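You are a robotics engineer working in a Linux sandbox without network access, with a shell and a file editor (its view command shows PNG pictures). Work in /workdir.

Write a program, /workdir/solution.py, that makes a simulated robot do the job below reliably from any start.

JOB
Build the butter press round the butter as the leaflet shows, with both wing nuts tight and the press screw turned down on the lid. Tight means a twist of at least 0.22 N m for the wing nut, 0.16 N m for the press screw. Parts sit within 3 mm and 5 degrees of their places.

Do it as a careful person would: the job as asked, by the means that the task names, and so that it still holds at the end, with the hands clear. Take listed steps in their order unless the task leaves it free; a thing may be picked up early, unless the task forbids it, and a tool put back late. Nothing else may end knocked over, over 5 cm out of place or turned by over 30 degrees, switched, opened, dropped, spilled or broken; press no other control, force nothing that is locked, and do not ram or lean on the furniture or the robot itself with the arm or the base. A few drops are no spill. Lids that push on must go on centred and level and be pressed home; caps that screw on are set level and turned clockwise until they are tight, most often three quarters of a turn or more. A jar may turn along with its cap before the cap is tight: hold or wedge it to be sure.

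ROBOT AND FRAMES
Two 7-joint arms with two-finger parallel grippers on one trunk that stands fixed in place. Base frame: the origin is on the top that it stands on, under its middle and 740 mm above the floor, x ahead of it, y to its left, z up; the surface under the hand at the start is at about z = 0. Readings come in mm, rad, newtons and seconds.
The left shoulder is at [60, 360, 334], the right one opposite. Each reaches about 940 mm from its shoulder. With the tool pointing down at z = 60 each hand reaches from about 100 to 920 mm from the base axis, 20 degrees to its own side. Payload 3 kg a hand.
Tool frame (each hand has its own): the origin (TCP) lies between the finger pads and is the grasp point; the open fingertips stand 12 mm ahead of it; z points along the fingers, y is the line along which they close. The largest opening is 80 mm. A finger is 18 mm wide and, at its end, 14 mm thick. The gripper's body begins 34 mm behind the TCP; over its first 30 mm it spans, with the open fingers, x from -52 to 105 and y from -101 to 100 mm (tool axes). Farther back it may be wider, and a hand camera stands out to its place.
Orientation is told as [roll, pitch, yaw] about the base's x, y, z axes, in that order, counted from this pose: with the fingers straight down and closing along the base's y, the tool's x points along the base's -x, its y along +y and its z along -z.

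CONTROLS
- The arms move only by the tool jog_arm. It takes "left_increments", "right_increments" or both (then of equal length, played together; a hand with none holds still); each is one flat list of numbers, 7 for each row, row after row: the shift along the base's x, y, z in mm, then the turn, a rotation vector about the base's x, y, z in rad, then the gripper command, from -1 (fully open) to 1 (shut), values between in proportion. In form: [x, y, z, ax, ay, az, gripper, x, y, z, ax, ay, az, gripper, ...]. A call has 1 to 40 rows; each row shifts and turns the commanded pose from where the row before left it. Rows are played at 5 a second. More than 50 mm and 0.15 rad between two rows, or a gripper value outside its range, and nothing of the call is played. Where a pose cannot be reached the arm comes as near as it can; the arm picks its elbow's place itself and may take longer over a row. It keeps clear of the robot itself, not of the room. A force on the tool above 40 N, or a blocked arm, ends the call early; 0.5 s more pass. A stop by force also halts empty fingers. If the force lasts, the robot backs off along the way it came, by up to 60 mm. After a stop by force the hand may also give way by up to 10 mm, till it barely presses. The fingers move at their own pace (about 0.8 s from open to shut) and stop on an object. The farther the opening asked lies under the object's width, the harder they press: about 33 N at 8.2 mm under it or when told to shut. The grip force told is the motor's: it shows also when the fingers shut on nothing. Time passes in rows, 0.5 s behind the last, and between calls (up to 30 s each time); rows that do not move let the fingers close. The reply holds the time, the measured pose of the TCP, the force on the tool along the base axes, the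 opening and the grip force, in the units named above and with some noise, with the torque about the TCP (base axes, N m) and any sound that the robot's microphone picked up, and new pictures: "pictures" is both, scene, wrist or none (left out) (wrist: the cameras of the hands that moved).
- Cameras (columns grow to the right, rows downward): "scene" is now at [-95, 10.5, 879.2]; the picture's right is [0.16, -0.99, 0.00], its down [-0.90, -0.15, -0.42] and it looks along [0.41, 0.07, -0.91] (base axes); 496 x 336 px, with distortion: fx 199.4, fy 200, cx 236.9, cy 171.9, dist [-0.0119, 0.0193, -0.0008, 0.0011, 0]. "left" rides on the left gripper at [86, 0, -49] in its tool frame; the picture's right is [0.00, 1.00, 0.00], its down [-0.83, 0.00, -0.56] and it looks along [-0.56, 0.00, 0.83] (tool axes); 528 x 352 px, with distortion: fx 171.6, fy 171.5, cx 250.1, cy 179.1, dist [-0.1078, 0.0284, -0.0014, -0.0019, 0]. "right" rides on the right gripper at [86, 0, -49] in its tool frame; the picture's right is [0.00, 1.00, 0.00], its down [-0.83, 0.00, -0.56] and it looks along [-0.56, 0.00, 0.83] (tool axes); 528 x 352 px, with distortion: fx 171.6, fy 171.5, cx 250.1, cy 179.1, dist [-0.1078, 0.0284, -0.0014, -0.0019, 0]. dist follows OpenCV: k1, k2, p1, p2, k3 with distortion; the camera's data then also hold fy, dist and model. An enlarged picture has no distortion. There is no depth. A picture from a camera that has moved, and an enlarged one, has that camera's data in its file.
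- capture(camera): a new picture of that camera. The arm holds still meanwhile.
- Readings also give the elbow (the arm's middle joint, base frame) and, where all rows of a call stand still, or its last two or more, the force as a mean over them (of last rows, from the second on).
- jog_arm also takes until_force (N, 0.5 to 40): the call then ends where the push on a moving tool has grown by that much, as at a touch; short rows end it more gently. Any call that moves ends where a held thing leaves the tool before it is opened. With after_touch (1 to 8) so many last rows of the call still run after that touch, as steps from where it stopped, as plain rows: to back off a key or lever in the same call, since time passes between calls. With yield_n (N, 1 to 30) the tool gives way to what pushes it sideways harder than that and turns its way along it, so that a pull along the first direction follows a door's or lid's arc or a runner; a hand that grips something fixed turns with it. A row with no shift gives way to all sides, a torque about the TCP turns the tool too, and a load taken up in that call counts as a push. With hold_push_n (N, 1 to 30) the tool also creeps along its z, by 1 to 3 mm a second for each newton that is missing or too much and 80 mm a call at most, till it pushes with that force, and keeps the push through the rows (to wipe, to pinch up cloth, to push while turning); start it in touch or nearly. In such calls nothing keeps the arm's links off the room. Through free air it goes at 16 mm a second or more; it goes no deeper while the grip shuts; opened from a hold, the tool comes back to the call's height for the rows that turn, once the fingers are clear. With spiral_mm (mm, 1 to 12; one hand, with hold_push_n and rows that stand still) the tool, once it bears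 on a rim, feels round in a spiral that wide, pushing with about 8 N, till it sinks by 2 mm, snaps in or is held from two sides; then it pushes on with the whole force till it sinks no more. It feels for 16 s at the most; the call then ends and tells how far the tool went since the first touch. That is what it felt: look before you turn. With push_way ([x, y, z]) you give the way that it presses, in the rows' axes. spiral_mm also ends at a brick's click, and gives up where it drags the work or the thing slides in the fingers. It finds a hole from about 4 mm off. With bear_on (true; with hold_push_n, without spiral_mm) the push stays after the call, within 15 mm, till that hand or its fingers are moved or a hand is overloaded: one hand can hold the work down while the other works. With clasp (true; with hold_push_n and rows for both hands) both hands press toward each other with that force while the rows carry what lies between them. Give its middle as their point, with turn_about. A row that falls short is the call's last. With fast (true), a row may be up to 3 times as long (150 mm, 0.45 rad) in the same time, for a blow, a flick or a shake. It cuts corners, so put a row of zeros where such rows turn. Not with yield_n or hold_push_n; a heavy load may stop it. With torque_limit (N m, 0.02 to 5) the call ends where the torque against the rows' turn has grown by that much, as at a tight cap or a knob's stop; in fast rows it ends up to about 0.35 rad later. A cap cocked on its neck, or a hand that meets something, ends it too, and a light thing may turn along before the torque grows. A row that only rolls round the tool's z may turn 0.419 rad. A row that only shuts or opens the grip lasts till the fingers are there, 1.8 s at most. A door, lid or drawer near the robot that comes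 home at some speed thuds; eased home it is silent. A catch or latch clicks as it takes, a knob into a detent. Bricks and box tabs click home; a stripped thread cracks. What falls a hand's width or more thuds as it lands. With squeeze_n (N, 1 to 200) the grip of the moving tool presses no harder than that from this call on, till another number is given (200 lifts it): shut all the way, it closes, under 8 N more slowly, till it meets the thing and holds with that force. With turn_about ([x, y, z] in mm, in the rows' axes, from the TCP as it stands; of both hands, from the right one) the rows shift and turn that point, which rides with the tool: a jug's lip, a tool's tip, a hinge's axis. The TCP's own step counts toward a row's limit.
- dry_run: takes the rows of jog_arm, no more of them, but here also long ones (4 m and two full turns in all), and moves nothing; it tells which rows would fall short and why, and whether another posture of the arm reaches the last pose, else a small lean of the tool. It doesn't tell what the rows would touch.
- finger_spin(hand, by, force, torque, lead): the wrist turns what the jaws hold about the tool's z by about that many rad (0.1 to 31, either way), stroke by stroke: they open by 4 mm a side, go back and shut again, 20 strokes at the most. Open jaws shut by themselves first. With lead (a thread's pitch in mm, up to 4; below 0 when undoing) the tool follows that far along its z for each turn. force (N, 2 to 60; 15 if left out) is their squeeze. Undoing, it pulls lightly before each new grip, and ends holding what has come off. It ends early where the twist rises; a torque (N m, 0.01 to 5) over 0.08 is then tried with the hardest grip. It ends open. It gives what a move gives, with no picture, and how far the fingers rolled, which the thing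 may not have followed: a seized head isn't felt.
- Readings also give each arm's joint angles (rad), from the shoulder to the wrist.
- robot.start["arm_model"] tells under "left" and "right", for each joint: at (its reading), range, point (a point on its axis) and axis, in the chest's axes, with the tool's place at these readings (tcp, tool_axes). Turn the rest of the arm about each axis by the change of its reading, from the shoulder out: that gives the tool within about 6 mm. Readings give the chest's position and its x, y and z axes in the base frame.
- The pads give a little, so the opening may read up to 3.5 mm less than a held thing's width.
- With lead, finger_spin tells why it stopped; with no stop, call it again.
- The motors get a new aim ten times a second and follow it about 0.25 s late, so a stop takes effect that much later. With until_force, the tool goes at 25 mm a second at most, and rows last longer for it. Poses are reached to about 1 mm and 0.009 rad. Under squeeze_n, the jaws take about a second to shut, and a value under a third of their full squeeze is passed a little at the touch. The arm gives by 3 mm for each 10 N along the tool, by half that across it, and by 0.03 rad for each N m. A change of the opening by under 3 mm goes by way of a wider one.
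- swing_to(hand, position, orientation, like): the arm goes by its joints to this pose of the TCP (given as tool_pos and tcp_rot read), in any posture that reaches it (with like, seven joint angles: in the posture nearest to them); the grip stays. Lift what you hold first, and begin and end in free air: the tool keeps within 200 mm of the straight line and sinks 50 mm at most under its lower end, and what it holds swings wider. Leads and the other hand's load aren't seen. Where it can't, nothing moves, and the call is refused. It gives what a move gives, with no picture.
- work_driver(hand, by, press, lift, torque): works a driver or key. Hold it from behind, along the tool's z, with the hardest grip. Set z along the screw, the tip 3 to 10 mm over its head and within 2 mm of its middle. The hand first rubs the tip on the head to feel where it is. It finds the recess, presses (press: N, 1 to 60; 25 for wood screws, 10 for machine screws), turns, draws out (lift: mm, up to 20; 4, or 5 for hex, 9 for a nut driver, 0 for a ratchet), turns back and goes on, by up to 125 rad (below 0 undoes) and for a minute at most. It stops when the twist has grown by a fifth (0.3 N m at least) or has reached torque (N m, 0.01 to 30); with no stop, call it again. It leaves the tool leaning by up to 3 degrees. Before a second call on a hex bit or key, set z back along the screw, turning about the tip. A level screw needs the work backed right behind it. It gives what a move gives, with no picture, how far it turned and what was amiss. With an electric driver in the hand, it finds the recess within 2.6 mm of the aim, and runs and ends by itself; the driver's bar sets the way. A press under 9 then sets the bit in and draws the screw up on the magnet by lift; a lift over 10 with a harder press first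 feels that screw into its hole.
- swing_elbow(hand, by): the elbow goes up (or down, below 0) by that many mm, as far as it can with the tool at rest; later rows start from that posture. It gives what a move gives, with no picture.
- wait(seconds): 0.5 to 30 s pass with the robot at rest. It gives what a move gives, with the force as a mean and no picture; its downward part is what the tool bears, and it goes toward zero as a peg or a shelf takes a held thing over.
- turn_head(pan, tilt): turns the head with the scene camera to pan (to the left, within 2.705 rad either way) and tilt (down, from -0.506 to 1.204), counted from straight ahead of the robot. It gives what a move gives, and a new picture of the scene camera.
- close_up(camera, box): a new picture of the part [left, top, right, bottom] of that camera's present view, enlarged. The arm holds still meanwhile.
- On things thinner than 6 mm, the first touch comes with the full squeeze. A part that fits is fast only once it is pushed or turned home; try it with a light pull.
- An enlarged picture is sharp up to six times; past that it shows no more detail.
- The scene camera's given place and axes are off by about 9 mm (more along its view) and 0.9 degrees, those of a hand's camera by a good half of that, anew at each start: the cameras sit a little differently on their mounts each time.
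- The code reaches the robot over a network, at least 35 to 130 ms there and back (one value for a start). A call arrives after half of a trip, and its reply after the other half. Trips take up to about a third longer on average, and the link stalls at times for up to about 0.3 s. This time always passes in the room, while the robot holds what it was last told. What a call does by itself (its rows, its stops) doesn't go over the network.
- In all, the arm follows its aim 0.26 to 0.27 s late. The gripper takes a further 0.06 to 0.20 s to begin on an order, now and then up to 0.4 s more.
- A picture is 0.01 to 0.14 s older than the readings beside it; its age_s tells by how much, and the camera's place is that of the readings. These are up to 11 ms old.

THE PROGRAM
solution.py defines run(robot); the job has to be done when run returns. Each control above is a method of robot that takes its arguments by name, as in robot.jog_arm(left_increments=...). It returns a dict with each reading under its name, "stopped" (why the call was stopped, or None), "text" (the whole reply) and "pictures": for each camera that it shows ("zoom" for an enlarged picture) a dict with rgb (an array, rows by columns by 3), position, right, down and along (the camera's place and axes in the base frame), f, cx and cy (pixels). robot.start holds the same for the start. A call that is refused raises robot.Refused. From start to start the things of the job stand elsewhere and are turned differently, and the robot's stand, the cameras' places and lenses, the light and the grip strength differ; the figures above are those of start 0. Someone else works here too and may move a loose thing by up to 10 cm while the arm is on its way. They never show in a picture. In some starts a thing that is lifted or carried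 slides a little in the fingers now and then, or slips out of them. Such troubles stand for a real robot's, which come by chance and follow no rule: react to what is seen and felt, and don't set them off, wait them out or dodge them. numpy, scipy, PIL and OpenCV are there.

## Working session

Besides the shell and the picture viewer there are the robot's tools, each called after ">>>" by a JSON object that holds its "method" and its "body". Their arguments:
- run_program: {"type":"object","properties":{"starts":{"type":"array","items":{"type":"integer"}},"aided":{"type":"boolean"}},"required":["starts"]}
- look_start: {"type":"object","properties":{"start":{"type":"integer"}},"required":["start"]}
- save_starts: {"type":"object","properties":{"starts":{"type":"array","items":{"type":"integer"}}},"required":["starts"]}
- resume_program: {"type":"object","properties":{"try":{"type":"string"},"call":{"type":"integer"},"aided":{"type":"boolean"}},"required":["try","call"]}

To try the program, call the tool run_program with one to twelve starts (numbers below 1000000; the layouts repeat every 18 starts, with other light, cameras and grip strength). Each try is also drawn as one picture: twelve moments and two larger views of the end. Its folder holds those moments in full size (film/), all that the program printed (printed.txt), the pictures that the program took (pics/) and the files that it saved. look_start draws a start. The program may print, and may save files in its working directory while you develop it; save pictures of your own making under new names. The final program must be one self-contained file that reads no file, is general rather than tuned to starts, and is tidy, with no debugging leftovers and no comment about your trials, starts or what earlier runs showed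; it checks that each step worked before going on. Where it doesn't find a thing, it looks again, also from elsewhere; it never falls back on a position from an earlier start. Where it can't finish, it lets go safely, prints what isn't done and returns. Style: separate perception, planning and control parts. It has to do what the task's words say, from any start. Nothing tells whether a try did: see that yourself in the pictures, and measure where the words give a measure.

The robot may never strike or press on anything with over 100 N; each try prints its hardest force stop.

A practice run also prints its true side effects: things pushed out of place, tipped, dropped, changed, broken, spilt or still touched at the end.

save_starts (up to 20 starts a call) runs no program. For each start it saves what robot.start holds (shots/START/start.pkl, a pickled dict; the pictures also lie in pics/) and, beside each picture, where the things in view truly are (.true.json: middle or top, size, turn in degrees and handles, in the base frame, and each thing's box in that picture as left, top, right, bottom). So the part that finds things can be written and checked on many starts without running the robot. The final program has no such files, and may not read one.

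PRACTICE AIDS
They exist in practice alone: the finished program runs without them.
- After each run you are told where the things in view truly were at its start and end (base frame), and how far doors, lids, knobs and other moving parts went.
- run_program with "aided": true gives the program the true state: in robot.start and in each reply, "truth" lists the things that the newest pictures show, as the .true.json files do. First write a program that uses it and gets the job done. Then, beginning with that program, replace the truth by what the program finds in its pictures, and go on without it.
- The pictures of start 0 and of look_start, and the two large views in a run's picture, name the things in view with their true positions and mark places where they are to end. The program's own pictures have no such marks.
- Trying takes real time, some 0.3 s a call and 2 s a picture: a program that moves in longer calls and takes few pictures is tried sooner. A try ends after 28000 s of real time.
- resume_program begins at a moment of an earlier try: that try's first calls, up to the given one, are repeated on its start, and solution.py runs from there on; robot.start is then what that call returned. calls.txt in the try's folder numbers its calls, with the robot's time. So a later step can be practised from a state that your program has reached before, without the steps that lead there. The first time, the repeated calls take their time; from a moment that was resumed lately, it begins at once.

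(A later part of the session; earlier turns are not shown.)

```bash
cd /workdir && cat src/d_planning.py | head -350
```

```text
# ======================================================================================
# Planning
# ======================================================================================

READY_HEIGHT = 330.0    # an empty hand swings from place to place at this height
LOOK_HEIGHT = 70.0      # the hand looks at a part from this far above its grasp
HOVER_HEIGHT = 9.0      # and at the seat with the part this far above all that it could touch
RELEASE_GAP = 7.0       # how much wider than a part the fingers open to let it go
TURNING_OPENING = 56.0  # they open this far to pass round a wing nut or the knob
EASY, FAIR, DESPERATE = 6, 12, 25       # costs of plans
ROW = 40.0, 0.13        # the longest shift and turn of one row
WORK_AREA = (100, 600), (-420, 540)     # where parts may be set down
MOULD = Shape().solid(span(80), span(50), (TOP, RIM + 20))
TRUNK = Thing("trunk", Shape().cylinder(0, 0, 40, (0, 900))
              .cylinder(60, 360, 52, (0, 420)).cylinder(60, -360, 52, (0, 420)))
WALL = Thing("wall", Shape().solid((700, 900), span(1500), (0, 900)))       # behind the leaflets
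TABLE = Thing("table", Shape().solid(span(2000), span(2000), (-100, 0)))
ARM_FEET = Thing("feet", Shape().solid((-100, 140), (260, 460), (0, 60)).solid((-100, 140), (-460, -260), (0, 60)))


def raised(pose, height):
    return shift(z=height) @ pose


@dataclass(eq=False)
class Grip:
    """A way to hold a part, or to set the fingertips on top of it in order to drag it along."""
    width: float            # its thickness between the pads
    depth: float            # how far it must rise from where it stands, and the fingers over it
    grasps: list            # tool poses in its frame, each with a cost
    gap: float = 16         # how much wider than the part the fingers open to take it
    drags: bool = False
    slants: bool = False    # whether the fingers come and go along their own length instead of plumb

    @property
    def opening(self):
        return min(self.width + self.gap, 80)

    def best_grasps(self):
        cheapest = min(cost for cost, _ in self.grasps)
        return [grasp for cost, grasp in self.grasps if cost < cheapest + 0.01][:4]

    def backed(self, pose):
        """Where the fingers are clear of a part that they take or leave in this pose."""
        return pose @ shift(z=-self.depth) if self.slants else raised(pose, self.depth)


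def from_above(floor, headings, offsets=(0,), tilts=(0,)):
    """Grasps on an upright part, with the fingertips down to floor; upright and central ones cost least.

    At a heading of zero the fingers close along the part's y.
    """
    return [(abs(offset - 8 * tilt) / 12 + 3 * abs(tilt),
             turn(z=yaw) @ shift(offset, 0, floor + 12 * np.cos(tilt) + 9.5 * abs(np.sin(tilt))) @ turn(y=tilt) @ DOWN)
            for yaw, offset, tilt in itertools.product(headings, offsets, tilts)]


@dataclass(eq=False)
class Step:
    """One step of the leaflet: where its parts go on the board, and how they are handled."""
    name: str
    seats: list
    entry: float            # how far over its seat the part comes clear
    grip: Grip
    aside: tuple = None     # the grips for moving it to a handier spot first
    rests: tuple = ()       # such spots on the press, each with a cost, if the table will not do
    squeeze: float = 200
    push: float = 12
    edge_on: bool = False   # whether the camera sees too little of the held part to measure a slide
    lead_in: float = None   # how far over its seat it meets what guides it, if that is less than entry
    thread: float = 0       # how far over its seat a threaded part comes to rest when it is set on
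    pitch: float = 0
    torque: float = 0       # what it is tightened to

    def __post_init__(self):
        self.lead_in = self.lead_in or self.entry
        self.aside = (self.grip,) if self.aside is None else self.aside


ALONG, ACROSS, AROUND = (0, np.pi), span(np.pi / 2), tuple(np.arange(12) * np.pi / 6)
TILTS = 0, 0.15, 0.3, 0.45, 0.6, 0.75, 0.85
BAR_GRIP = Grip(34, 18, from_above(8.5, ALONG, range(-75, 76, 15), (0, 0.25, 0.5)), gap=9)
STEPS = {step.name: step for step in [
    Step("plate", [shift(z=TOP - 6)], 6, Grip(53, 15, from_above(8.5, ALONG, (-20, -10, 0, 10, 20), TILTS[:5])), push=8,
         aside=(Grip(14, 10, from_above(18, AROUND, (0, -14), (0, -0.15, -0.3)), gap=0, drags=True),
                Grip(53, 18, from_above(4, ALONG, (-20, 0, 20), TILTS[:4])))),
    Step("butter", [shift(z=TOP + 12)], 2, Grip(48, 30, from_above(14, ALONG, (-20, -10, 0, 10), TILTS[:5])),
         aside=(Grip(48, 30, from_above(14, ALONG, (-10, 0, 10, 16, 22, 30), TILTS)),), squeeze=14, push=3,
         rests=[(abs(wrap(2 * yaw)) / 2 + abs(x) / 25, shift(x, 0, TOP + 12) @ turn(z=yaw))
                for x in (-25, 0, 25) for yaw in AROUND]),
    Step("side", [shift(0, -34.5, TOP - 10), shift(0, 34.5, TOP - 10) @ turn(z=np.pi)], 64,
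         Grip(14, 18, from_above(64.5, ALONG, (0,), TILTS[:4])), lead_in=10),
    Step("end", [shift(x, 0, TOP) for x in span(56.5)], 64,
         Grip(13, 22, from_above(54.5, ACROSS, (0, 5, 10, 15, 20), TILTS[2:5])), edge_on=True),
    Step("clamp", [shift(x, 0, RIM - 29) for x in span(70.5)], 29,
         Grip(13, 12, from_above(29.8, ACROSS, (15, 20, 25, 30, 35), TILTS[:5])), edge_on=True,
         aside=(Grip(13, 14, from_above(28, ACROSS, (-20, 0, 20, 40), TILTS[:6])),)),
    Step("lid", [shift(z=RIM - 12)], 14, Grip(24, 22, from_above(16, AROUND, (0,), TILTS[:4])), push=6,
         aside=(Grip(24, 22, from_above(16, AROUND, (0,), TILTS[:6])),)),
    Step("crossbar", [shift(z=SHOULDER)], 32, BAR_GRIP,
         aside=(Grip(24, 10, from_above(20, ACROSS, (0,), (0, -0.1)), gap=10, drags=True), BAR_GRIP)),
    Step("nut", [shift(x, 0, SHOULDER + 20) for x in span(POST)], 12, Grip(17, 25, from_above(1.5, ALONG)),
         aside=(Grip(17, 25, from_above(1.5, ALONG, (0,), TILTS)), Grip(41, 22, from_above(4, ACROSS, (0,), TILTS))),
         rests=[(0, shift(x, 0, SHOULDER + 20) @ turn(z=yaw)) for x in span(52) for yaw in AROUND],
         push=4, thread=7.5, pitch=1.25, torque=0.32),
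    Step("screw", [shift(z=RIM + 22)], 36, Grip(40.5, 22, from_above(53, AROUND[::3])), aside=(),
         push=4, thread=17, pitch=4, torque=0.26),
]}

# Where a part that lies anyhow can be pinched: boxes in its frame, and the axes along which the fingers close on them.
HOLDS = {
    "plate": [(span(49), span(26.5), (6, 18), "yz"), (span(35), span(17), (0, 18), "z")],
    "butter": [(span(42), span(24), (4, 36), "y"), (span(42), span(20), (0, 40), "z")],
    "side": [(span(78), span(7), (0, 74), "yz")],
    "end": [(span(6.5), span(32), (0, 64), "xyz")],
    "clamp": [(span(6.5), span(49), (28.5, 36), "xz")],
    "lid": [(span(49), span(26.5), (0, 14), "yz")],
    "crossbar": [(span(125), span(17), (0, 20), "yz")],
    "nut": [(span(20.5), span(2), (10, 20), "x"), (span(4), span(8.5), (0, 13), "y")],
    "screw": [(span(20.25), span(5), (54, 68), "x"), (span(5), span(20.25), (54, 68), "y")],
}


def camera_over(target, distance, yaw, pitch, camera):
    """The tool pose from which a hand's camera, whose pose in the tool is given, looks at a point."""
    pose = turn(z=yaw) @ turn(y=pitch) @ DOWN
    return shift(*(target - apply(pose @ camera, [0, 0, distance]))) @ pose


def hand_heading(tool):
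    return float(np.arctan2(-tool[0, 1], tool[1, 1]))


def path(start, end, extra_turns=0, row=ROW, eased=True):
    """Row by row from one tool pose to another; the heading changes the short way, plus whole turns."""
    spin = wrap(hand_heading(end) - hand_heading(start)) + 2 * np.pi * extra_turns
    tip = rotation_vector(inverse(turn(z=spin) @ start) @ end)
    way = end[:3, 3] - start[:3, 3]
    length = max(norm(way) / row[0], (np.hypot(spin, norm(tip)) + abs(tip[2])) / row[1], 1e-3)
    shares = np.linspace(0, 1, int(np.ceil(length * (1.57 if eased else 1))) + 1)[1:]
    poses = []
    for share in (1 - np.cos(np.pi * shares)) / 2 if eased else shares:
        poses.append(turn(z=share * spin) @ start @ turn(*share * tip))
        poses[-1][:3, 3] = start[:3, 3] + share * way
    return poses


def stroke(start, axis, angle, drop=0.0, row=0.13):
    """Row by row a turn about an upright axis through a point, sinking evenly by drop."""
    shares = np.linspace(0, 1, int(np.ceil(abs(angle) / row)) + 1)[1:]
    return [raised(turn_about(axis, share * angle) @ start, -share * drop) for share in shares]


class Obstacles:
    """Things as oriented boxes, to measure how far something keeps from them."""

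    def __init__(self, things):
        self.kit = [thing for thing in things if thing is not TRUNK]
        boxes = [thing.shape.hull_boxes() for thing in things]
        self.centres = np.vstack([apply(thing.pose, box.mean(1)) for thing, box in zip(things, boxes)])
        self.halves = np.vstack([(box[:, 1] - box[:, 0]) / 2 for box in boxes])
        self.axes = np.vstack([[thing.pose[:3, :3].T] * len(box) for thing, box in zip(things, boxes)])
        self.extents = (self.halves[:, None] @ np.abs(self.axes))[:, 0]

    def clearance(self, shape, pose, enough=30.0):
        """A lower bound on the gap, by separating axes, up to what is enough; below zero they overlap."""
        boxes, own = shape.hull_boxes(), pose[:3, :3].T
        middles, halves = apply(pose, boxes.sum(1) / 2), (boxes[:, 1] - boxes[:, 0]) / 2
        apart = np.abs(middles - self.centres[:, None]) - halves @ np.abs(own) - self.extents[:, None]
        near = (apart < enough).all(2).any(1)
        if not near.any():
            return enough
        axes = self.axes[near]
        crossed = cross(own[None, :, None], axes[:, None]).reshape(-1, 9, 3)
        ways = unit(np.concatenate([np.broadcast_to(own, axes.shape), axes, crossed], axis=1))
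        apart = np.abs(ways @ middles.T - ways @ self.centres[near, :, None]) - np.abs(ways @ own.T) @ halves.T
        apart -= np.abs(ways @ axes.transpose(0, 2, 1)) @ self.halves[near, :, None]
        return min(float(np.where(np.abs(ways).sum(2, keepdims=True) > 0.5, apart, -np.inf).max(1).min()), enough)


def is_clear(poses, loads, obstacles, gap=14):
    """loads are the shapes that move with the tool, each with its pose in the tool's frame."""
    return all(obstacles.clearance(shape, pose @ place, gap + 1) > gap for pose in poses for shape, place in loads)


@dataclass
class Route:
    """Tool poses row by row, the joint angles at their end, and the least room that the joints had."""
    poses: list
    joints: np.ndarray
    room: float = np.inf


class Arm:
    """The kinematics of one arm."""

    ROOM = 0.1          # how far, in rad, moves should keep from the joints' ends
    STRETCHED = 0.55    # joint 4 when the arm is as good as straight
    WRIST = 210, 88     # from the TCP back to the last link, and from there across to the wrist
    FOLDED = 240        # the wrist keeps this far from the shoulder where it has the choice

    def __init__(self, model, chest):
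        self.zero, self.limits = np.array(model["at"]), np.array(model["range"], float)
        self.limits[3, 0] = self.STRETCHED
        self.points, self.axes = np.array(model["point"]) + chest, unit(np.array(model["axis"]))
        self.tool = shift(*np.add(model["tcp"], chest))
        self.tool[:3, :3] = Rotation.from_matrix(np.transpose(model["tool_axes"])).as_matrix()
        self.neighbour = self.points[0] * [1, -1, 1]        # the other shoulder
        self.descents = {}

    def chain(self, joints):
        """The tool's pose, and a point and the direction of each joint's axis."""
        links = np.tile(np.eye(4), (7, 1, 1))
        links[:, :3, :3] = Rotation.from_rotvec(self.axes * (joints - self.zero)[:, None]).as_matrix()
        links[:, :3, 3] = self.points - np.einsum("kij,kj->ki", links[:, :3, :3], self.points)
        links = np.array(list(itertools.accumulate(links, np.matmul)))
        points = np.einsum("kij,kj->ki", links[:, :3, :3], self.points) + links[:, :3, 3]
        return links[-1] @ self.tool, points, np.einsum("kij,kj->ki", links[:, :3, :3], self.axes)

    def forward(self, joints):
        """The tool's pose, and its Jacobian."""
        pose, points, axes = self.chain(joints)
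        return pose, np.hstack([cross(axes, pose[:3, 3] - points), axes]).T

    def forearm(self, joints):
        """The pose at the wrist whose y is the axis of joint 6 and whose z points along the forearm."""
        _, points, axes = self.chain(joints)
        pose, along = shift(*points[5]), axes[4] * np.sign(axes[4] @ (points[5] - points[3]))
        pose[:3, :3] = np.transpose([np.cross(axes[5], along), axes[5], along])
        return pose

    def follow(self, route, poses):
        """The route carried on through these poses with the least joint motion; joints rest at their ends."""
        joints, room, weights = route.joints, route.room, np.array([1, 1, 1, 300, 300, 300])
        for target in poses + poses[-1:]:
            pose, jacobian = self.forward(joints)
            jacobian, error = jacobian * weights[:, None], difference(pose, target) * weights
            step, free = np.zeros(7), np.ones(7, bool)
            for _ in range(2):
                part = jacobian * free
                wish = joints + step + part.T @ np.linalg.solve(part @ part.T + 25 * np.eye(6), error - jacobian @ step)
                step, free = wish.clip(*self.limits.T) - joints, wish == wish.clip(*self.limits.T)
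                if free.all():
                    break
            joints = joints + step
            room = min(room, (np.abs(self.limits.T - joints).min(0) * [1, 1, 1, 2, 1, 1, 0.6]).min())
            if norm(error - jacobian @ step) > 3 or np.abs(step).max() > 0.6:
                return Route(route.poses + poses, joints, -1)
        return Route(route.poses + poses, joints, room)

    def posture(self, pose):
        """A route that consists of this pose alone, reached with the elbow straight up."""
        way = pose[:3, 3] - self.points[0]
        joints = np.array([self.axes[0, 2] * np.arctan2(way[1], way[0]), 0, 0, 1.9, 0, 1.2, 0])
        spin = np.sign(self.axes[6, 2]) * (hand_heading(pose) - hand_heading(self.forward(joints)[0]))
        joints[6] = self.limits[6].mean() + wrap(spin - self.limits[6].mean())
        route = self.follow(Route([], joints), path(self.forward(joints)[0], pose, row=(70, 0.3), eased=False))
        return Route([pose], route.joints, route.room)

    def fold(self, pose):
        """How far the wrist is from the shoulder."""
        way = apply(inverse(pose), self.points[0]) + [0, 0, self.WRIST[0]]
        return np.hypot(way[2], np.hypot(*way[:2]) - self.WRIST[1])

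    def berth(self, pose):
        """How much nearer the hand may come to the other arm's column, which is wider at the top."""
        gap = np.linalg.norm(apply(pose, HAND_OUTLINE)[:, :2] - self.neighbour[:2], axis=1).min()
        return gap - np.interp(pose[2, 3], (40, 110, 210), (104, 128, 150))

    def outward(self, pose, least=FOLDED):
        """The pose moved, if need be, till the arm need not fold too much and keeps clear of the other."""
        for _ in range(8):
            lack, source = max((least - self.fold(pose), self.points[0]), (-self.berth(pose), self.neighbour),
                               key=lambda pair: pair[0])
            if lack < 0.3:
                break
            pose = shift(*lack * unit((pose[:3, 3] - source) * [1, 1, 0])) @ pose
        return pose

    def leg(self, start, end, extra_turns=0):
        """A path that bends round the shoulder where the straight one would come too near it."""
        least, poses = min(self.FOLDED, self.fold(start), self.fold(end)), [start]
        for pose in path(start, end, extra_turns):
            bent = self.outward(pose, least)
            too_far = norm(bent[:3, 3] - poses[-1][:3, 3]) > ROW[0] + 5
            poses += path(poses[-1], bent, eased=False) if too_far else [bent]
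        return poses[1:]

    def through(self, route, waypoints):
        """The route carried on through waypoints, turning whichever way round the wrist can."""
        for end in waypoints:
            start = route.poses[-1]
            if route.room < 0 or np.abs(start - end).max() < 1e-4:
                continue
            options = [self.follow(route, self.leg(start, end))]
            wrist = options[0].joints[6] - self.limits[6].mean()
            if abs(wrist) > np.ptp(self.limits[6]) / 2 - 3 * self.ROOM:
                options.append(self.follow(route, self.leg(start, end, -np.sign(wrist * self.axes[6, 2]))))
            route = max(options, key=lambda option: option.room)
        return route

    def over(self, pose, height):
        return self.outward(raised(pose, height - pose[2, 3]))

    def ready(self, pose):
        """High above a pose, but well in front of the trunk and the shoulders."""
        return self.over(shift(max(380 - pose[0, 3], 0)) @ pose, READY_HEIGHT)

    def round_shoulder(self, start, end):
        """The stops that divide a wide swing round the shoulder into short ones."""
        shoulder = self.points[0] * [1, 1, 0]
        first, last = (np.arctan2(pose[1, 3] - shoulder[1], pose[0, 3] - shoulder[0]) for pose in (start, end))
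        ways = np.linspace(first, last, int(abs(last - first) / 1.3) + 2)[1:-1]
        return [shift(*shoulder) @ turn(z=way) @ shift(480, 0, 420) @ DOWN for way in ways]

    def way_down(self, pose, backed):
        """Waypoints from the ready pose: above all things, where the hand looks, and straight from backed to the pose."""
        look = self.over(backed, max(pose[2, 3] + LOOK_HEIGHT, backed[2, 3]))
        return [self.over(backed, max(look[2, 3], 210)), look, backed, pose]

    def leeway(self, pose, backed):
        """A quick test: by how much the pose is neither too near a shoulder nor too far from its own."""
        return min(735 - self.fold(pose), self.fold(backed) - 195, 1.5 * self.berth(backed))

    def descent(self, pose, backed):
        key = (np.round([pose, backed], 3) + 0).tobytes()
        if key not in self.descents:
            self.descents[key] = (self.through(self.posture(self.ready(pose)), self.way_down(pose, backed))
                                  if self.leeway(pose, backed) > 0 else Route([pose], self.zero, -1))
        return self.descents[key]

    def reluctance(self, pose):
        """A cost that leaves each side of the table to its own arm, and keeps the hand from the other's foot."""
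        return -pose[1, 3] / self.points[0, 1] + (max(45 - self.berth(pose), 0) / 14) ** 2

    def transit(self, route, end, loads, obstacles):
        """The route carried on to a pose: up, across at a clear height, and down; or None.

        loads are the hand and a part in it, which may graze its surroundings on the way up if it does so at first.
        """
        start = route.poses[-1]
        lowest, pocket = max(start[2, 3], end[2, 3]), min(obstacles.clearance(loads[1][0], start @ loads[1][1]) - 0.5, 1)
        for by_middle in False, True:
            levels = (level for level in np.arange(lowest, max(lowest, 340) + 1, 20)
                      if is_clear(self.crossing(start, end, level, by_middle, row=(50, 0.6)), loads, obstacles))
            for level in itertools.islice(levels, 3):
                over = self.crossing(start, end, level, by_middle, row=(np.inf, np.inf))
```

```bash
cd /workdir && cat src/d_planning.py | tail -n +351
```

```text
                climb = self.through(route, over[:1])
                across = self.through(climb, over[1:])
                whole = self.through(across, [end])
                stretches = ((whole.poses[len(route.poses):len(climb.poses)], loads[:1], 1),
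                             (whole.poses[len(route.poses):len(climb.poses)], loads[1:], pocket),
                             (whole.poses[len(climb.poses):len(across.poses):2], loads, 10),
                             (whole.poses[len(across.poses):], loads, 1))
                if whole.room >= 0 and all(is_clear(poses, moved, obstacles, gap) for poses, moved, gap in stretches):
                    return whole
        return None

    def crossing(self, start, end, level, by_middle, row):
        """Poses on a level way from above one pose to above another; the hand may turn over the table's middle."""
        over = [self.over(start, level), self.over(end, level)]
        if by_middle:
            over[1:1] = [shift(400, 0, level) @ shift(*-pose[:3, 3]) @ pose for pose in over]
        return over[:1] + [pose for a, b in zip(over, over[1:]) for pose in path(a, b, row=row, eased=False)]


@dataclass(eq=False)
class Plan:
    """Which hand takes which part how, and to which pose."""
    cost: float
    hand: "Hand"
    part: Thing
    grip: Grip
    grasp: np.ndarray       # the tool in the part's frame
    goal: np.ndarray        # the part in the base frame
    step: Step = None       # None if the part only goes aside
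    route: Route = None     # from the ready pose to the goal
    crossing: list = None   # the stretch of it from above the part to above the goal
    origin: np.ndarray = None   # once the fingers have come near: where the part stood
    held: np.ndarray = None     # while it is taken: the part in the tool's frame

    @property
    def hover(self):
        """How far over its goal the part is brought."""
        return HOVER_HEIGHT + (self.step.entry if self.step else 0)

    def posture(self):
        """What the plans have in common that take a part with the arm in much the same way."""
        return self.hand, *(self.part.pose[:2, 3] / 20).round(), *self.grasp[:3, :3].round(2).flat

    @property
    def loads(self):
        return [(hand_shape(self.grip.width), shift()), (self.part.shape, inverse(self.grasp))]

    @property
    def holds(self):
        return self.held is not None and self.hand.width > self.grip.width - 5

    def pull(self):
        """Row by row the fingers drag the part to its goal."""
        return path(self.part.pose @ self.grasp, self.goal @ self.grasp, row=(5, 0.04), eased=False)


def crowding(tool, opening, obstacles):
    """What it costs that the hand comes near other things in this pose."""
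    body = obstacles.clearance(HAND_BODY, tool)
    fingers = obstacles.clearance(finger_shape(opening), tool) if body > 2.5 else 0
    return np.inf if fingers < 0.3 else (max(13 - body, 0) / 4) ** 2 + max(2.5 - fingers, 0) ** 2 / 2


def plan_route(plan, obstacles):
    """The whole way of a plan from the ready pose to the part's goal, or None."""
    arm, grip, pick, place = plan.hand.arm, plan.grip, plan.part.pose @ plan.grasp, plan.goal @ plan.grasp
    route = arm.descent(pick, grip.backed(pick))
    if route.room < 0 or not is_clear(route.poses[::-2], [(hand_shape(grip.opening), shift())], obstacles, gap=-0.5):
        return None
    if grip.drags:
        gap = min(obstacles.clearance(plan.part.shape, plan.part.pose), 2) - 0.1
        whole = is_clear(plan.pull()[::-2], plan.loads, obstacles, gap) and arm.follow(route, plan.pull())
    else:
        arrival = arm.descent(place, raised(place, plan.hover))
        if arrival.room >= 0 and grip.slants:
            arrival = arm.through(arrival, [grip.backed(place)])
        elif arrival.room >= 0 and plan.step and plan.step.thread:
            arrival = arm.follow(arrival, stroke(place, plan.goal[:3, 3], -np.pi - 0.3, row=0.4))
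        if arrival.room < 0 or not is_clear([grip.backed(place)], plan.loads[:1], obstacles, gap=2):
            return None
        lifted = arm.through(route, [raised(pick, grip.depth)])
        across = arm.transit(lifted, raised(place, plan.hover), plan.loads, obstacles)
        plan.crossing = across and across.poses[len(lifted.poses) - 1:]
        whole = across and arm.through(across, [place])
    if not whole or whole.room < 0:
        return None
    forearms = [arm.forearm(route.joints), arm.forearm(whole.joints)]
    return whole if is_clear(forearms, [(FOREARM, shift())], Obstacles(obstacles.kit), gap=4) else None


def pinching_grips(part):
    """Grips on a part that lies anyhow, from above and aslant; those near its middle cost least."""
    itself = Obstacles([part])
    for *extent, axes in HOLDS[part.name]:
        for axis in map("xyz".index, axes):
            width, closing, grasps = np.ptp(extent[axis]), part.pose[:3, axis], []
            steps = [np.linspace(low + 6, high - 6, int((high - low) / 22) + 2) if k != axis and high - low > 20
                     else [(low + high) / 2] for k, (low, high) in enumerate(extent)]
            if abs(closing[2]) > 0.8:
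                continue
            for y, spot in itertools.product((closing, -closing), apply(part.pose, list(itertools.product(*steps)))):
                plumb, z = shift(*spot), unit(y[2] * y - UP)
                plumb[:3, :3] = np.transpose([np.cross(y, z), y, z])
                for tilt, back in itertools.product((-0.8, -0.4, 0, 0.4, 0.8), (0, 5, 9)):
                    tool = shift(*-back * z) @ plumb @ turn(y=tilt)
                    if itself.clearance(hand_shape(width + 8), tool) > 3.5:
                        cost = norm(spot - part.centre()) / 30 + back / 6 + abs(tilt)
                        grasps.append((cost, inverse(part.pose) @ tool))
            yield Grip(width, 35, grasps, gap=14, slants=True)


def turns_needed(name, up):
    """How often a part must be taken and turned, if this direction of it points up, before it stands."""
    across = any(abs(up["xy".index(axis)]) < 0.3 for *_, axes in HOLDS[name] for axis in axes if axis != "z")
    return 0 if up[2] > 0.99 else 1 if up[2] > -0.5 and across else 2


class Planner:
    """Finds ways to get on with one step of the leaflet; the best come first."""

    TESTS = 250     # a search gives up after so many routes that did not work

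    def __init__(self, step, seats, hands, scene):
        self.step, self.hands, self.scene, press = step, hands, scene, scene[0]
        period = np.pi / 4 if step.thread else KINDS[step.name].period
        self.seats = [(0, press.pose @ seat @ turn(z=yaw)) for seat in seats for yaw in np.arange(0, 6.2, period)]
        self.rests = [(cost, press.pose @ rest) for cost, rest in step.rests]

    def within(self, scene):
        planner = copy.copy(self)
        planner.scene = scene
        return planner

    def others(self, part):
        return [thing for thing in self.scene if thing is not part]

    def seat_of(self, part):
        """The seat that the part fills, or None. A threaded part need only be set on its thread."""
        for _, seat in self.seats:
            gaps = apply(part.pose, part.shape.corners()) - apply(seat, part.shape.corners())
            if self.step.thread and part.pose[2, 2] > 0.98 and norm((part.pose - seat)[:2, 3]) < 2.5:
                if (part.pose - seat)[2, 3] < self.step.thread + 3:
                    return shift(*seat[:3, 3]) @ turn(z=heading(part.pose))
            elif np.linalg.norm(gaps, axis=1).max() < 2.2:
                return seat
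        return None

    def moves(self, grip, part, goals, dearest, step=None):
        """Ways to bring a part to one of the goals, which come with costs.

        The costly tests are put off till a plan is the cheapest one left.
        """
        def rate_goal(plan):
            return crowding(plan.goal @ plan.grasp, grip.width + RELEASE_GAP, obstacles)

        def rate_route(plan):
            plan.route = plan_route(plan, obstacles)
            failures.append(not plan.route)
            if not plan.route:
                return np.inf
            return 4 * max(1 - plan.route.room / Arm.ROOM, 0) + max(len(plan.route.poses) - 70, 0) / 40

        queue, failures, obstacles = [], [], Obstacles(self.others(part) + [TABLE] * grip.slants)
        itself = Obstacles([part])
        for hand, (cost, grasp) in itertools.product(self.hands, grip.grasps):
            pick = part.pose @ grasp
            if hand.arm.leeway(pick, grip.backed(pick)) > 0 and itself.clearance(HAND_BODY, pick) > 4.5:
                cost += hand.arm.reluctance(pick) + crowding(pick, grip.opening, obstacles)
                for extra, goal in goals if cost < dearest else []:
                    total = cost + extra + abs(wrap(hand_heading(goal @ grasp) - hand_heading(pick))) / 6
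                    plan = Plan(total, hand, part, grip, grasp, goal, step)
                    queue.append((total, len(queue), plan, [rate_route, rate_goal]))
        heapq.heapify(queue)
        while queue and queue[0][0] < dearest and sum(failures) < self.TESTS:
            _, number, plan, tests = heapq.heappop(queue)
            if tests:
                plan.cost += tests.pop()(plan)
                heapq.heappush(queue, (plan.cost, number, plan, tests))
            else:
                yield plan

    def fittings(self, parts, dearest):
        """Ways to bring one of the standing parts to a seat."""
        seated = [(part, self.seat_of(part)) for part in parts if is_upright(part.pose)]
        return cheapest_first(self.moves(self.step.grip, part, self.seats if seat is None else [(0, seat)], dearest, self.step)
                              for part, seat in seated)

    def awkwardness(self, pose, obstacles):
        """A quick estimate of what it costs to take a part that stands in this pose with an upright hand."""
        grip, costs = self.step.grip, []
        for grasp in grip.best_grasps:
            tool = pose @ grasp
            cost = min(hand.arm.reluctance(tool) + (max(70 - hand.arm.leeway(tool, grip.backed(tool)), 0) / 20) ** 2
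                       for hand in self.hands)
            costs.append(cost + crowding(tool, grip.opening + 2, obstacles) if cost < FAIR else np.inf)
        return min(costs)

    def handy_spots(self, part, dragged=False, dearest=FAIR):
        """Poses on the table, each with a cost, where a part stands free and is easy to take."""
        obstacles, spots = Obstacles(self.others(part)), []
        if dragged:
            grid = itertools.product(*(np.arange(-99, 100, 9) + at for at in part.pose[:2, 3]), (0, -0.15, 0.15, -0.4, 0.4))
        else:
            grid = itertools.product(*(np.arange(*ends, 24) for ends in WORK_AREA), (0, -0.2, 0.2, -0.8, 0.8, -1.6, 1.6))
        for x, y, yaw in grid:
            pose = shift(x, y) @ turn(z=heading(part.pose) + yaw)
            distance = norm((pose - part.pose)[:2, 3])
            if distance < 420 and in_work_area(part.at(pose)):
                gap = obstacles.clearance(part.shape, pose)
                if gap > 3:
                    spots.append((self.awkwardness(pose, obstacles) + max(20 - gap, 0) / 8 + distance / 80, pose))
        return thinned([spot for spot in spots if spot[0] < dearest], 25, 60)

    def leading_on(self, plans, later=()):
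        """Those of the plans after which the part can be taken on toward its seat, also with the later things about."""
        served = {}
        for plan in plans:
            if id(plan.goal) not in served:
                moved = plan.part.at(plan.goal)
                future = self.within(self.others(plan.part) + [moved, *later])
                onward = [future.turnings(moved, turns) for turns in range(turns_needed(moved.name, moved.pose[2, :3]))]
                served[id(plan.goal)] = next(itertools.chain(*onward or [future.fittings([moved], FAIR)]), None)
            if served[id(plan.goal)]:
                yield plan
            elif plan.grip.slants and list(served.values()).count(None) > 12:
                return

    def detours(self, part, later=()):
        """Ways to move a standing part aside, to where it is easier to take."""
        if not is_upright(part.pose):
            return
        future, plans = self.within(self.scene + list(later)), []
        dearest = min(self.awkwardness(part.pose, Obstacles(future.others(part))) + 2, FAIR)
        for dragged, grips in itertools.groupby(self.step.aside, key=lambda grip: grip.drags):
            if not dragged or part.pose[2, 3] < 1:
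                spots = self.rests or future.handy_spots(part, dragged, dearest)
                plans += [self.moves(grip, part, spots, DESPERATE) for grip in grips]
        yield from self.leading_on(cheapest_first(plans), later)

    def parkings(self, plan):
        """Ways to set a held part down on the table, where it can be taken anew."""
        part = plan.part.at(plan.hand.aim @ inverse(plan.grasp))
        planner = self.within(self.others(plan.part) + [part])
        planner.hands = [plan.hand]
        spots = planner.handy_spots(part) if self.step.aside and not self.rests else []
        return planner.moves(replace(plan.grip, grasps=[(0, plan.grasp)], depth=1), part, spots, DESPERATE)

    def open_spots(self, part):
        """Points of the table, each with a cost, that are easy to reach and have much room round them."""
        obstacles, pole, spots = Obstacles(self.others(part)), Shape().solid(span(1), span(1), (0, 100)), []
        for x, y in itertools.product(*(np.arange(*ends, 20) for ends in WORK_AREA)):
            room = obstacles.clearance(pole, shift(x, y), 90)
            cost = (90 - room) / 20 + norm(part.centre()[:2] - [x, y]) / 200 + remoteness([x, y])
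            spots += [(cost + EASY * bool(self.rests), shift(x, y))] * (room > 20)
        return thinned(spots, 70, 8)

    def stances(self, part, turns):
        """The ways to rest a part so that it needs so many more turns: what of it points up, goals, and the step if any."""
        if turns == 0 and part.name == "screw":
            yield UP, self.seats, self.step
            return
        obstacles, spots, slope = Obstacles(self.others(part)), self.open_spots(part), 0.31 * (part.name == "screw")
        for up in [UP, -UP] + [unit(np.array([x, y, slope])) for x, y in ((1, 0), (-1, 0), (0, 1), (0, -1))]:
            if turns_needed(part.name, up) == turns:
                pose = righting(up) @ shift(*-part.shape.centre())
                pose = raised(pose, -part.at(pose).bottom())
                goals = [(cost, spot @ turn(z=yaw) @ pose) for cost, spot in spots for yaw in AROUND]
                yield up, [goal for goal in goals if obstacles.clearance(part.shape, goal[1]) > 8], None
        if turns == 0:
            yield UP, self.rests, None

    def turnings(self, part, turns):
        """Ways to pinch a part however it lies, and to set it down so that it needs so many more turns."""
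        plans, grips, table = [], list(pinching_grips(part)), Obstacles([TABLE])
        for (up, goals, step), grip in itertools.product(self.stances(part, turns), grips):
            grasps = [(cost, grasp) for cost, grasp in grip.grasps if goals and abs(up @ grasp[:3, 1]) < 0.1
                      and up @ grasp[:3, 2] < 0.3 and crowding(goals[0][1] @ grasp, grip.opening, table) < FAIR]
            plans.append(self.moves(replace(grip, grasps=grasps), part, goals, DESPERATE, step))
        yield from cheapest_first(plans)

    def rescues(self, part):
        """Ways to get on with a part that has fallen over, or that stands where its usual grips fail."""
        for turns in range(3):
            yield from self.leading_on(self.turnings(part, turns))

    def tugs(self, part):
        """Ways to set the fingertips on a part that no grip can take, and to drag it toward the open."""
        itself, obstacles, grasps, goals = Obstacles([part]), Obstacles(self.others(part)), [], []
        points, normals = part.shape.skin(200)
        tops = apply(part.pose, points[normals @ part.pose[2, :3] > 0.7])[:20]
        for top, (cost, tool) in itertools.product(tops, from_above(0, AROUND[::2], (0,), (0, -0.25, 0.3, 0.6))):
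            tools = (shift(*top) @ raised(tool, height) for height in range(0, 10, 2))
            clear = (tool for tool in tools if itself.clearance(hand_shape(0), tool) > -1)
            grasps += [(cost + norm((top - part.centre())[:2]) / 20, inverse(part.pose) @ tool)
                       for tool in itertools.islice(clear, 1)]
        for way, length in itertools.product(np.arange(16) * np.pi / 8, (35, 60, 90)):
            goal = shift(length * np.cos(way), length * np.sin(way)) @ part.pose
            room = obstacles.clearance(part.shape, goal, 50)
            goals += [((50 - room) / 8 + remoteness(part.at(goal).centre()) + length / 90, goal)] * (room > 3)
        yield from self.moves(Grip(0, 12, grasps, gap=0, drags=True), part, goals, 2 * DESPERATE)

    def searches(self, parts, patient):
        """The searches for the next move in the order of their merit; a stray part is dealt with first."""
        parts = [part for part in parts if is_stray(part)] or parts
        yield self.fittings(parts, FAIR)
        yield from (self.detours(part) for part in parts if patient)
        yield self.fittings(parts, DESPERATE)
        yield from map(self.rescues, parts)
        yield from map(self.tugs, parts)


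def cheapest_first(searches):
    return heapq.merge(*searches, key=lambda plan: plan.cost)


def is_stray(part):
    """Whether a part has fallen over, or stands on something other than the table or its holder."""
    return not is_upright(part.pose) or float(part.pose[2, 3]) > part.kind.foot + 2


def remoteness(point):
    """What it costs that a point is far from where the hands work best."""
    return (norm([point[0] - 340, point[1] / 3]) / 120) ** 2


def in_work_area(thing):
    corners, (low, high) = apply(thing.pose, thing.shape.corners())[:, :2], np.array(WORK_AREA).T
    return (corners > low).all() and (corners < high).all()


def thinned(spots, apart, count):
    """The cheapest of some poses with costs, leaving out those that are much like a cheaper one."""
    chosen = []
    for cost, pose in sorted(spots, key=lambda pair: pair[0]):
        if len(chosen) < count and all(norm((pose - other) @ [40, 0, 0, 1]) > apart for _, other in chosen):
            chosen.append((cost, pose))
    return chosen
```

```bash
cd /workdir && cat src/e_control.py src/b_kit.py
```

```text
# ======================================================================================
# Control
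# ======================================================================================

class Trouble(Exception):
    """A step did not go as planned; it may be tried again."""


class Blocked(Trouble):
    """The arm did not get where it was sent."""


class Dropped(Trouble):
    """The held part left the fingers."""


class Hand:
    """One arm with its gripper and its camera.

    The robot takes steps, not poses, so aim keeps count of the pose that the hand was last sent to.
    A stop makes that count unsure; doubt is its variance, against that of the hand's arrivals.
    """

    def __init__(self, robot, side):
        self.robot, self.side, self.sign = robot, side, 1 if side == "left" else -1
        self.arm = Arm(robot.start["arm_model"][side], np.array(robot.start["chest position"]))
        self.read(robot.start)
        self.aim, self.doubt, self.opening = self.pose, 1.0, 80.0
        self.mount = Thing("camera mount", None)
        self.lens = robot.start["pictures"][side]
        self.camera = inverse(self.pose) @ View(self.lens, self.mount).stated
        self.front = shift(480, self.sign * 300, 400) @ DOWN
        self.rest = shift(-60, self.sign * 880, 420) @ turn(z=self.sign * 1.8) @ DOWN

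    def read(self, reply):
        self.pose = shift(*reply[f"{self.side}_tool_pos"])
        self.pose[:3, :3] = Rotation.from_euler("xyz", reply[f"{self.side}_tcp_rot"]).as_matrix() @ DOWN[:3, :3]
        self.joints = np.array(reply[f"{self.side}_joint angles"])
        self.width = reply[f"{self.side}_grip_width"]
        self.force = np.array(reply[f"{self.side}_force"])
        self.torque = np.array(reply[f"{self.side}_ft_torque"])

    def here(self):
        return Route([self.aim], self.joints)

    def increments(self, poses):
        rows = [[*difference(a, b), 1 - self.opening / 40] for a, b in zip([self.aim] + poses, poses)]
        return {f"{self.side}_increments": np.ravel(rows).tolist()}

    def can_follow(self, route):
        """Asks the robot whether it could go this way."""
        poses = route.poses[::-int(np.ceil(len(route.poses) / 40))][::-1]
        try:
            text = self.robot.dry_run(**self.increments(poses))["text"]
        except self.robot.Refused:
            return True     # too long to be asked in one piece; each move is still checked as it ends
        note('dry', text[:200] if "every row" not in text else 'ok')  # DEBUG
        return "every row is in reach" in text

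    def lose_count(self):
        self.aim, self.doubt = self.pose, 6.0

    def play(self, poses, **options):
        """Goes through the poses, one a row. Tells why the move was stopped, or None."""
        for first in range(0, len(poses), 40):
            batch = poses[first:first + 40]
            try:
                reply = self.robot.jog_arm(**self.increments(batch), **options)
            except self.robot.Refused as refusal:
                raise Trouble(f"a move was refused ({refusal})") from None
            self.read(reply)
            self.aim = batch[-1]
            self.reply = reply  # DEBUG
            if reply["stopped"]:
                "row's line" in reply["stopped"] or note('stop', reply["stopped"], self.pose[:3, 3], self.force, self.torque)  # DEBUG
                self.lose_count()
                if "left the tool" in reply["stopped"]:
                    raise Dropped("the part slipped out of the fingers")
                return reply["stopped"]
        return None

    def travel(self, poses):
        """A move through free air, which must arrive. Where it arrives sets the aim right."""
        for _ in range(2):
            end = poses[-1]
            if self.play(poses + [end]):
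                raise Blocked("the hand met something on its way")
            error, trust = difference(end, self.pose), self.doubt / (self.doubt + 1)
            if norm(error[:3]) > 3 or norm(error[3:]) > .02: note('off', error, self.doubt, self.joints)  # DEBUG
            if norm(error[:3]) > 12 or norm(error[3:]) > 0.1:
                self.lose_count()
                raise Blocked("the arm fell short")
            if norm(error[:3]) > 3.5 or norm(error[3:]) > 0.025:
                trust = 0.85
            self.aim, self.doubt = advance(end, trust * error), trust + 0.02
            if trust * norm(error[:3]) < 1:
                return
            poses = path(self.aim, end)

    def go(self, pose):
        self.travel(path(self.aim, pose))

    def go_by(self, *waypoints):
        """Goes through waypoints, bending round the shoulder and turning the way that the wrist can."""
        self.travel(self.arm.through(self.here(), waypoints).poses[1:] or [self.aim])

    def try_swing(self, pose):
        angles = Rotation.from_matrix((pose @ DOWN)[:3, :3]).as_euler("xyz")
        try:
            reply = self.robot.swing_to(hand=self.side, position=pose[:3, 3].tolist(), orientation=angles.tolist(),
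                                        like=self.arm.posture(pose).joints.tolist())
        except self.robot.Refused:
            note('refused', self.side, self.pose[:3, 3], pose[:3, 3])  # DEBUG
            return False
        self.read(reply)
        self.aim, self.doubt = pose, 0.2
        if np.abs(self.joints - self.arm.posture(pose).joints).max() > .3: note('swing', self.side, difference(self.pose, pose), self.joints - self.arm.posture(pose).joints)  # DEBUG
        if reply["stopped"]:
            note('swing stopped', reply["stopped"], self.pose[:3, 3], self.joints)  # DEBUG
            self.lose_count()
            raise Blocked("the hand met something on its way")
        return True

    def withdraw(self):
        """Takes the hand up to where it can swing; if the other arm is in the way, it first draws back from it."""
        for _ in range(4):
            try:
                return self.go_by(self.arm.over(self.aim, max(self.aim[2, 3], 210)), self.arm.ready(self.aim))
            except Blocked:
                self.play(path(self.aim, shift(*35 * unit((self.front - self.aim)[:2, 3])) @ self.aim))
        raise Blocked("the arm is stuck")

    def swing(self, pose):
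        """Takes the empty hand to a pose high up, with the arm in its usual posture; tells whether it could."""
        if self.pose[2, 3] < READY_HEIGHT - 10:
            self.withdraw()
        for stop in self.arm.round_shoulder(self.aim, pose):
            self.try_swing(stop)
        return self.try_swing(pose) or self.try_swing(self.front) and self.try_swing(pose)

    def retire(self):
        """Takes the hand out of the other one's way."""
        if norm(self.pose[:3, 3] - self.rest[:3, 3]) > 20:
            self.swing(self.rest)

    def touch(self, pose, force, row=4.0):
        """Goes slowly and straight toward a pose; tells whether it met something on the way."""
        start, way, doubt = self.aim, difference(self.aim, pose), self.doubt
        stopped = self.play(path(start, pose, row=(row, 0.05), eased=False), until_force=force)
        if stopped and "on the row's line" in stopped:
            on_line = advance(start, way * (difference(start, self.pose)[:3] @ way[:3]) / (way[:3] @ way[:3]))
            if norm(difference(on_line, self.pose)[:3]) < 2:
                self.aim, self.doubt = on_line, doubt + 1
        return bool(stopped)

    def bear(self, poses, force):
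        """Goes through the poses while the fingertips keep pressing on what is under them."""
        self.play([self.aim] * 3 + poses, hold_push_n=force, push_way=[0, 0, -1])
        self.lose_count()

    def ease(self, pose):
        """Goes gently and straight to a pose."""
        self.travel(path(self.aim, pose, row=(8, 0.1)))

    def set_opening(self, opening, **options):
        self.opening = float(np.clip(opening, 0, 80))
        if self.play([self.aim], **options):
            self.play([self.aim], **options)

    def twist(self, axis, drop, torque, row):
        """Turns half a turn clockwise about an upright axis; tells whether it ended early, at this torque.

        Once the work resists, the hand goes on by small steps and measures at rest.
        """
        start = self.aim
        if not self.play(stroke(start, axis, -np.pi, drop, row), torque_limit=torque / 2):
            return False
        done = np.pi / 2 - wrap(hand_heading(self.aim) - hand_heading(start) + np.pi / 2)
        for _ in np.arange(done, np.pi + 0.25, 0.04):
            self.play(stroke(self.aim, axis, -0.04) * 3)
            note('  creep', wrap(hand_heading(self.pose) - hand_heading(start)), self.torque, self.force, self.width)  # DEBUG
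            if self.torque[2] > torque:
                return True
        return False

    def look(self, points):
        """An undistorted close-up that shows the points as large as can be."""
        local = apply(inverse(self.pose @ self.camera), points)
        rays = (local[:, :2] / local[:, 2:].clip(min=1)).clip(-1.6, 1.6)
        square = (rays ** 2).sum(1, keepdims=True).clip(max=2.5)
        k1, k2 = self.lens["dist"][:2]
        pixels = rays * (1 + k1 * square + k2 * square ** 2) * self.lens["f"] + [self.lens["cx"], self.lens["cy"]]
        whole = np.array(self.lens["rgb"].shape[1::-1], float)
        low, high = pixels.min(0).clip(0, whole), pixels.max(0).clip(0, whole)
        size = whole * np.clip(((high - low) / whole).max(), 1 / 6, 1)
        corner = ((low + high - size) / 2).clip(0, whole - size)
        reply = self.robot.close_up(camera=self.side, box=np.r_[corner, corner + size].round().astype(int).tolist())
        fingers = Thing("fingers", visible_hand(self.width), self.pose)
        return View(reply["pictures"]["zoom"], self.mount, [fingers])


# ======================================================================================
# The kit. A part's origin is the middle of its underside; the board's x is its long axis.
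# ======================================================================================

TOP = 28.0                      # height of the board's top
RIM = TOP + 64.0                # height of the mould's rim
SHOULDER, STUD = 126.0, 158.0   # heights of the posts' shoulders and of their threaded tips
POST = 108.0                    # from the board's middle to a post

# Colours as redness, blueness and brightness against the mat (logarithms), and their spreads.
MAT = (0.01, 0.0, -0.1), (0.045, 0.06, 0.6)
DARK_WOOD = (0.41, -0.08, -0.40), (0.12, 0.12, 0.45)
BROWN_WOOD = (0.47, -0.28, -0.25), (0.10, 0.12, 0.60)
AMBER_WOOD = (0.40, -0.28, 0.15), (0.10, 0.12, 0.40)
PALE_WOOD = (0.30, -0.17, 0.33), (0.10, 0.12, 0.35)
YELLOW = (0.23, -0.39, 0.52), (0.12, 0.15, 0.35)
CHINA = (0.19, -0.03, 0.25), (0.08, 0.12, 0.40)
BRASS = (0.35, -0.65, 0.10), (0.22, 0.33, 1.00)
STEEL = (0.14, 0.07, 0.10), (0.06, 0.07, 0.50)
WHITE = (0.16, 0.07, 0.50), (0.09, 0.10, 0.40)


@dataclass(eq=False)
class Kind:
    """A sort of thing as it stands on the table."""
    shape: Shape
    foot: float                 # height of its underside
    patches: list               # colour, x values, y values and height of spots on its upper faces
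    period: float = np.pi       # the turn after which it looks the same; 0 if it is round
    holder: str = ""            # what it comes standing in
    sockets: tuple = ()         # and where in that
    faintest: float = 0.45      # the least that its edges agree with a close view of it
    trim: tuple = ()            # its other colours

    @property
    def colours(self):
        return [colour for colour, *_ in self.patches] + list(self.trim)


@dataclass(eq=False)
class Thing:
    name: str
    shape: Shape
    pose: np.ndarray = field(default_factory=shift)
    kind: Kind = None

    def centre(self):
        return apply(self.pose, self.shape.centre())

    def surroundings(self, margin):
        """The corners of a box that leaves a margin round it."""
        corners = self.shape.corners()
        return apply(self.pose, corners + margin * np.sign(corners - self.shape.centre()) * [1, 1, 0.2])

    def bottom(self):
        """The height of its lowest point."""
        return apply(self.pose, self.shape.points)[:, 2].min()

    def at(self, pose):
        return Thing(self.name, self.shape, pose, self.kind)


def board_shape():
    shape = Shape().box(span(130), span(70), (0, TOP)).rectangle(span(35.7), span(17.6), TOP)
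    for sign in (-1, 1):
        shape.rectangle(span(78.75), (sign * 26.9, sign * 42.1), TOP)
        shape.cylinder(sign * POST, 0, 12, (TOP, TOP + 3), rims=[TOP + 3])
        shape.cylinder(sign * POST, 0, 8, (TOP + 3, SHOULDER), rims=[SHOULDER])
        shape.cylinder(sign * POST, 0, 4, (SHOULDER, STUD))
    return shape


def side_shape():
    """The grooves face the side's +y."""
    shape = Shape().solid(span(78), (-7, 2), (0, 74)).solid(span(78), span(7), (0, 10))
    for x in (-78, -63.5), span(49.5), (63.5, 78):
        shape.solid(x, (0, 7), (0, 74))
    half = [(78, -7), (78, 7), (63.5, 7), (63.5, 2), (49.5, 2), (49.5, 7)]
    outline = half + [(-x, y) for x, y in half[::-1]]
    for x, y in itertools.product(span(78), span(7)):
        shape.line((x, y, 2), (x, y, 74))
    for sign in (-1, 1):
        shape.chain([(sign * x, 7, z) for x, z in ((49.5, 74), (49.5, 10), (63.5, 10), (63.5, 74))])
    return shape.loop([(x, y, 74) for x, y in outline]).rectangle(span(78), span(6.5), 0.1)


def clamp_shape():
    shape = Shape().solid(span(6.5), span(49.25), (28.5, 36)).rectangle(span(6.5), span(49.25), 36)
    for y in (-49.25, -42), (42, 49.25):
        shape.solid(span(6.5), y, (0, 36)).rectangle(span(5.5), y, 0.1)
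    for x in span(6.5):
        shape.chain([(x, -42, 2), (x, -42, 28.5), (x, 42, 28.5), (x, 42, 2)])
        for y in span(49.25):
            shape.line((x, y, 2), (x, y, 36))
    return shape


def crossbar_shape():
    shape = Shape().box(span(125), span(17), (0, 20)).circle(0, 0, 22, 12).circle(0, 0, 22, 7)
    return shape.circle(-POST, 0, 20, 4.7).circle(POST, 0, 20, 4.7)


def nut_shape():
    shape = Shape().cylinder(0, 0, 8.7, (0, 12.8), rims=[0.3, 12.5]).circle(0, 0, 12.8, 4.1)
    wing = (8, 13.5), (12, 21.8), (16.5, 22.6), (20, 20.5), (21, 13), (14, 2.2), (9, 2.2)
    for sign in (-1, 1):
        shape.solid((sign * 8, sign * 15), span(2), (3, 14)).solid((sign * 12, sign * 20), span(2), (12, 22))
        for y in span(2):
            shape.chain([(sign * x, y, z) for x, z in wing])
    return shape


def screw_shape():
    shape = Shape().cylinder(0, 0, 3.8, (0, 16), rims=[0.5]).cylinder(0, 0, 6.2, (16, 52.5))
    return shape.cylinder(0, 0, 20.5, (52.5, 69.5), rims=[52.5, 69.5])


def plate_shape():
    shape = Shape().box(span(49), span(26.5), (6, 18)).solid(span(35), span(17), (0, 6))
    for sign in (-1, 1):        # the border of its pattern
        shape.line((-37, sign * 21.5, 18), (37, sign * 21.5, 18)).line((sign * 44, -14, 18), (sign * 44, 14, 18))
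    return shape.rectangle(span(34.5), span(16.5), 0.1)


def butter_shape():
    shape = Shape().solid(span(45), span(23), (0, 39)).rectangle(span(45.2), span(23.2), 39.2)
    for corner in itertools.product(span(45.2), span(23.2)):
        shape.line((*corner, 2), (*corner, 38))
    return shape.rectangle(span(45.2), span(23.2), 0.8)


def dish_shape():
    shape = Shape().solid(span(62), span(42), (0, 3.5))
    for sign in (-1, 1):
        shape.solid(span(62), (sign * 39, sign * 43), (0, 9)).line((-52, sign * 44.5, 9), (52, sign * 44.5, 9))
        shape.solid((sign * 59, sign * 63), span(42), (0, 9)).line((sign * 64.5, -32, 9), (sign * 64.5, 32, 9))
    return shape


KINDS = {
    "board": Kind(board_shape(), 0, [(DARK_WOOD, (-120, -60, 0, 60, 120), (-56, 56), TOP)], trim=[STEEL]),
    "crossbar": Kind(crossbar_shape(), 0, [(DARK_WOOD, (-90, -60, -30, 30, 60, 90), (0,), 20)], trim=[BRASS]),
    "rack": Kind(Shape().box(span(90), span(48), (0, 18)), 0, [(BROWN_WOOD, (-84, 84), (-42, 0, 42), 18)]),
    "side": Kind(side_shape(), 8, [(PALE_WOOD, (-70, -35, 0, 35, 70), (0,), 74)], 2 * np.pi, "rack", [(0, 26)]),
    "block": Kind(Shape().box(span(85), span(43), (0, 24)), 0, [(BROWN_WOOD, (-78, -30, 28, 78), (-37, 37), 24)]),
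    "end": Kind(Shape().box(span(6.5), span(32), (0, 64), chamfer=2), 8,
                [(PALE_WOOD, (0,), (-24, -8, 8, 24), 64)], np.pi, "block", [(-60, 0), (0, 0)]),
    "screw": Kind(screw_shape(), 8, [(DARK_WOOD, (-11, 0, 11), (-11, 0, 11), 72)], 0, "block", [(57.5, 0)],
                  faintest=0.3, trim=[STEEL]),
    "dish": Kind(dish_shape(), 0, [(CHINA, (-58, 58), (-38, 0, 38), 7)]),
    "butter": Kind(butter_shape(), 4, [(YELLOW, (-38, 0, 38), (-17, 17), 40)], np.pi, "dish", [(0, 0)]),
    "lid": Kind(Shape().box(span(49), span(26.5), (0, 14), chamfer=2).cylinder(0, 0, 12, (14, 34), rims=[34]), 0,
                [(PALE_WOOD, (-40, 40), (-18, 18), 14), (DARK_WOOD, (-5, 5), (-5, 5), 34)]),
    "plate": Kind(plate_shape(), 0, [(AMBER_WOOD, (-40, 0, 40), (-18, 0, 18), 18)]),
    "clamp": Kind(clamp_shape(), 0, [(BRASS, (0,), (-40, -20, 0, 20, 40), 36)]),
    "nut": Kind(nut_shape(), 0, [(BRASS, (0,), (-6, 6), 13), (BRASS, (-17, 17), (0,), 22),
                                 (BRASS, (-11, 11), (0,), 17)]),
}
COUNTS = {"side": 2, "end": 2, "clamp": 2, "nut": 2}
LEAFLET_LEAN = 0.46
CLUTTER_HEIGHT = 100.0


def finger_shape(opening):
    shape = Shape()
    for sign in (-1, 1):
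        for x, y, z in (9.5, (0, 14.5), (-8, 12)), (11, (7, 22), (-19, -8)), (13, (10, 27), (-34, -19)):
            shape.solid(span(x), sign * (opening / 2 + np.array(y)), z)
    return shape


HAND_BODY = (Shape().solid(span(22), span(101), (-50, -34)).solid(span(32), span(101), (-100, -50))
             .solid((-52, 0), span(15), (-76, -44))             # the plug
             .solid((0, 105), span(16), (-80, -34))             # the camera and its bracket
             .solid(span(50), span(50), (-290, -100))           # the wrist
             .solid(span(37), (-94, 0), (-160, -102)))          # and its handle
FOREARM = Shape().solid(span(52), (-55, 130), (-260, 52))
HAND_OUTLINE = [(105, 0, -50), (-52, 0, -60)] + [(x, y, -60) for x in span(28) for y in (-101, -55, 55, 101)]


def visible_hand(opening):
    """What the hand's camera sees of its own hand."""
    return finger_shape(opening + 0.6).solid(span(23), span(101), (-70, -35))


def hand_shape(opening):
    shape = finger_shape(opening)
    shape.boxes += HAND_BODY.boxes
    return shape
```

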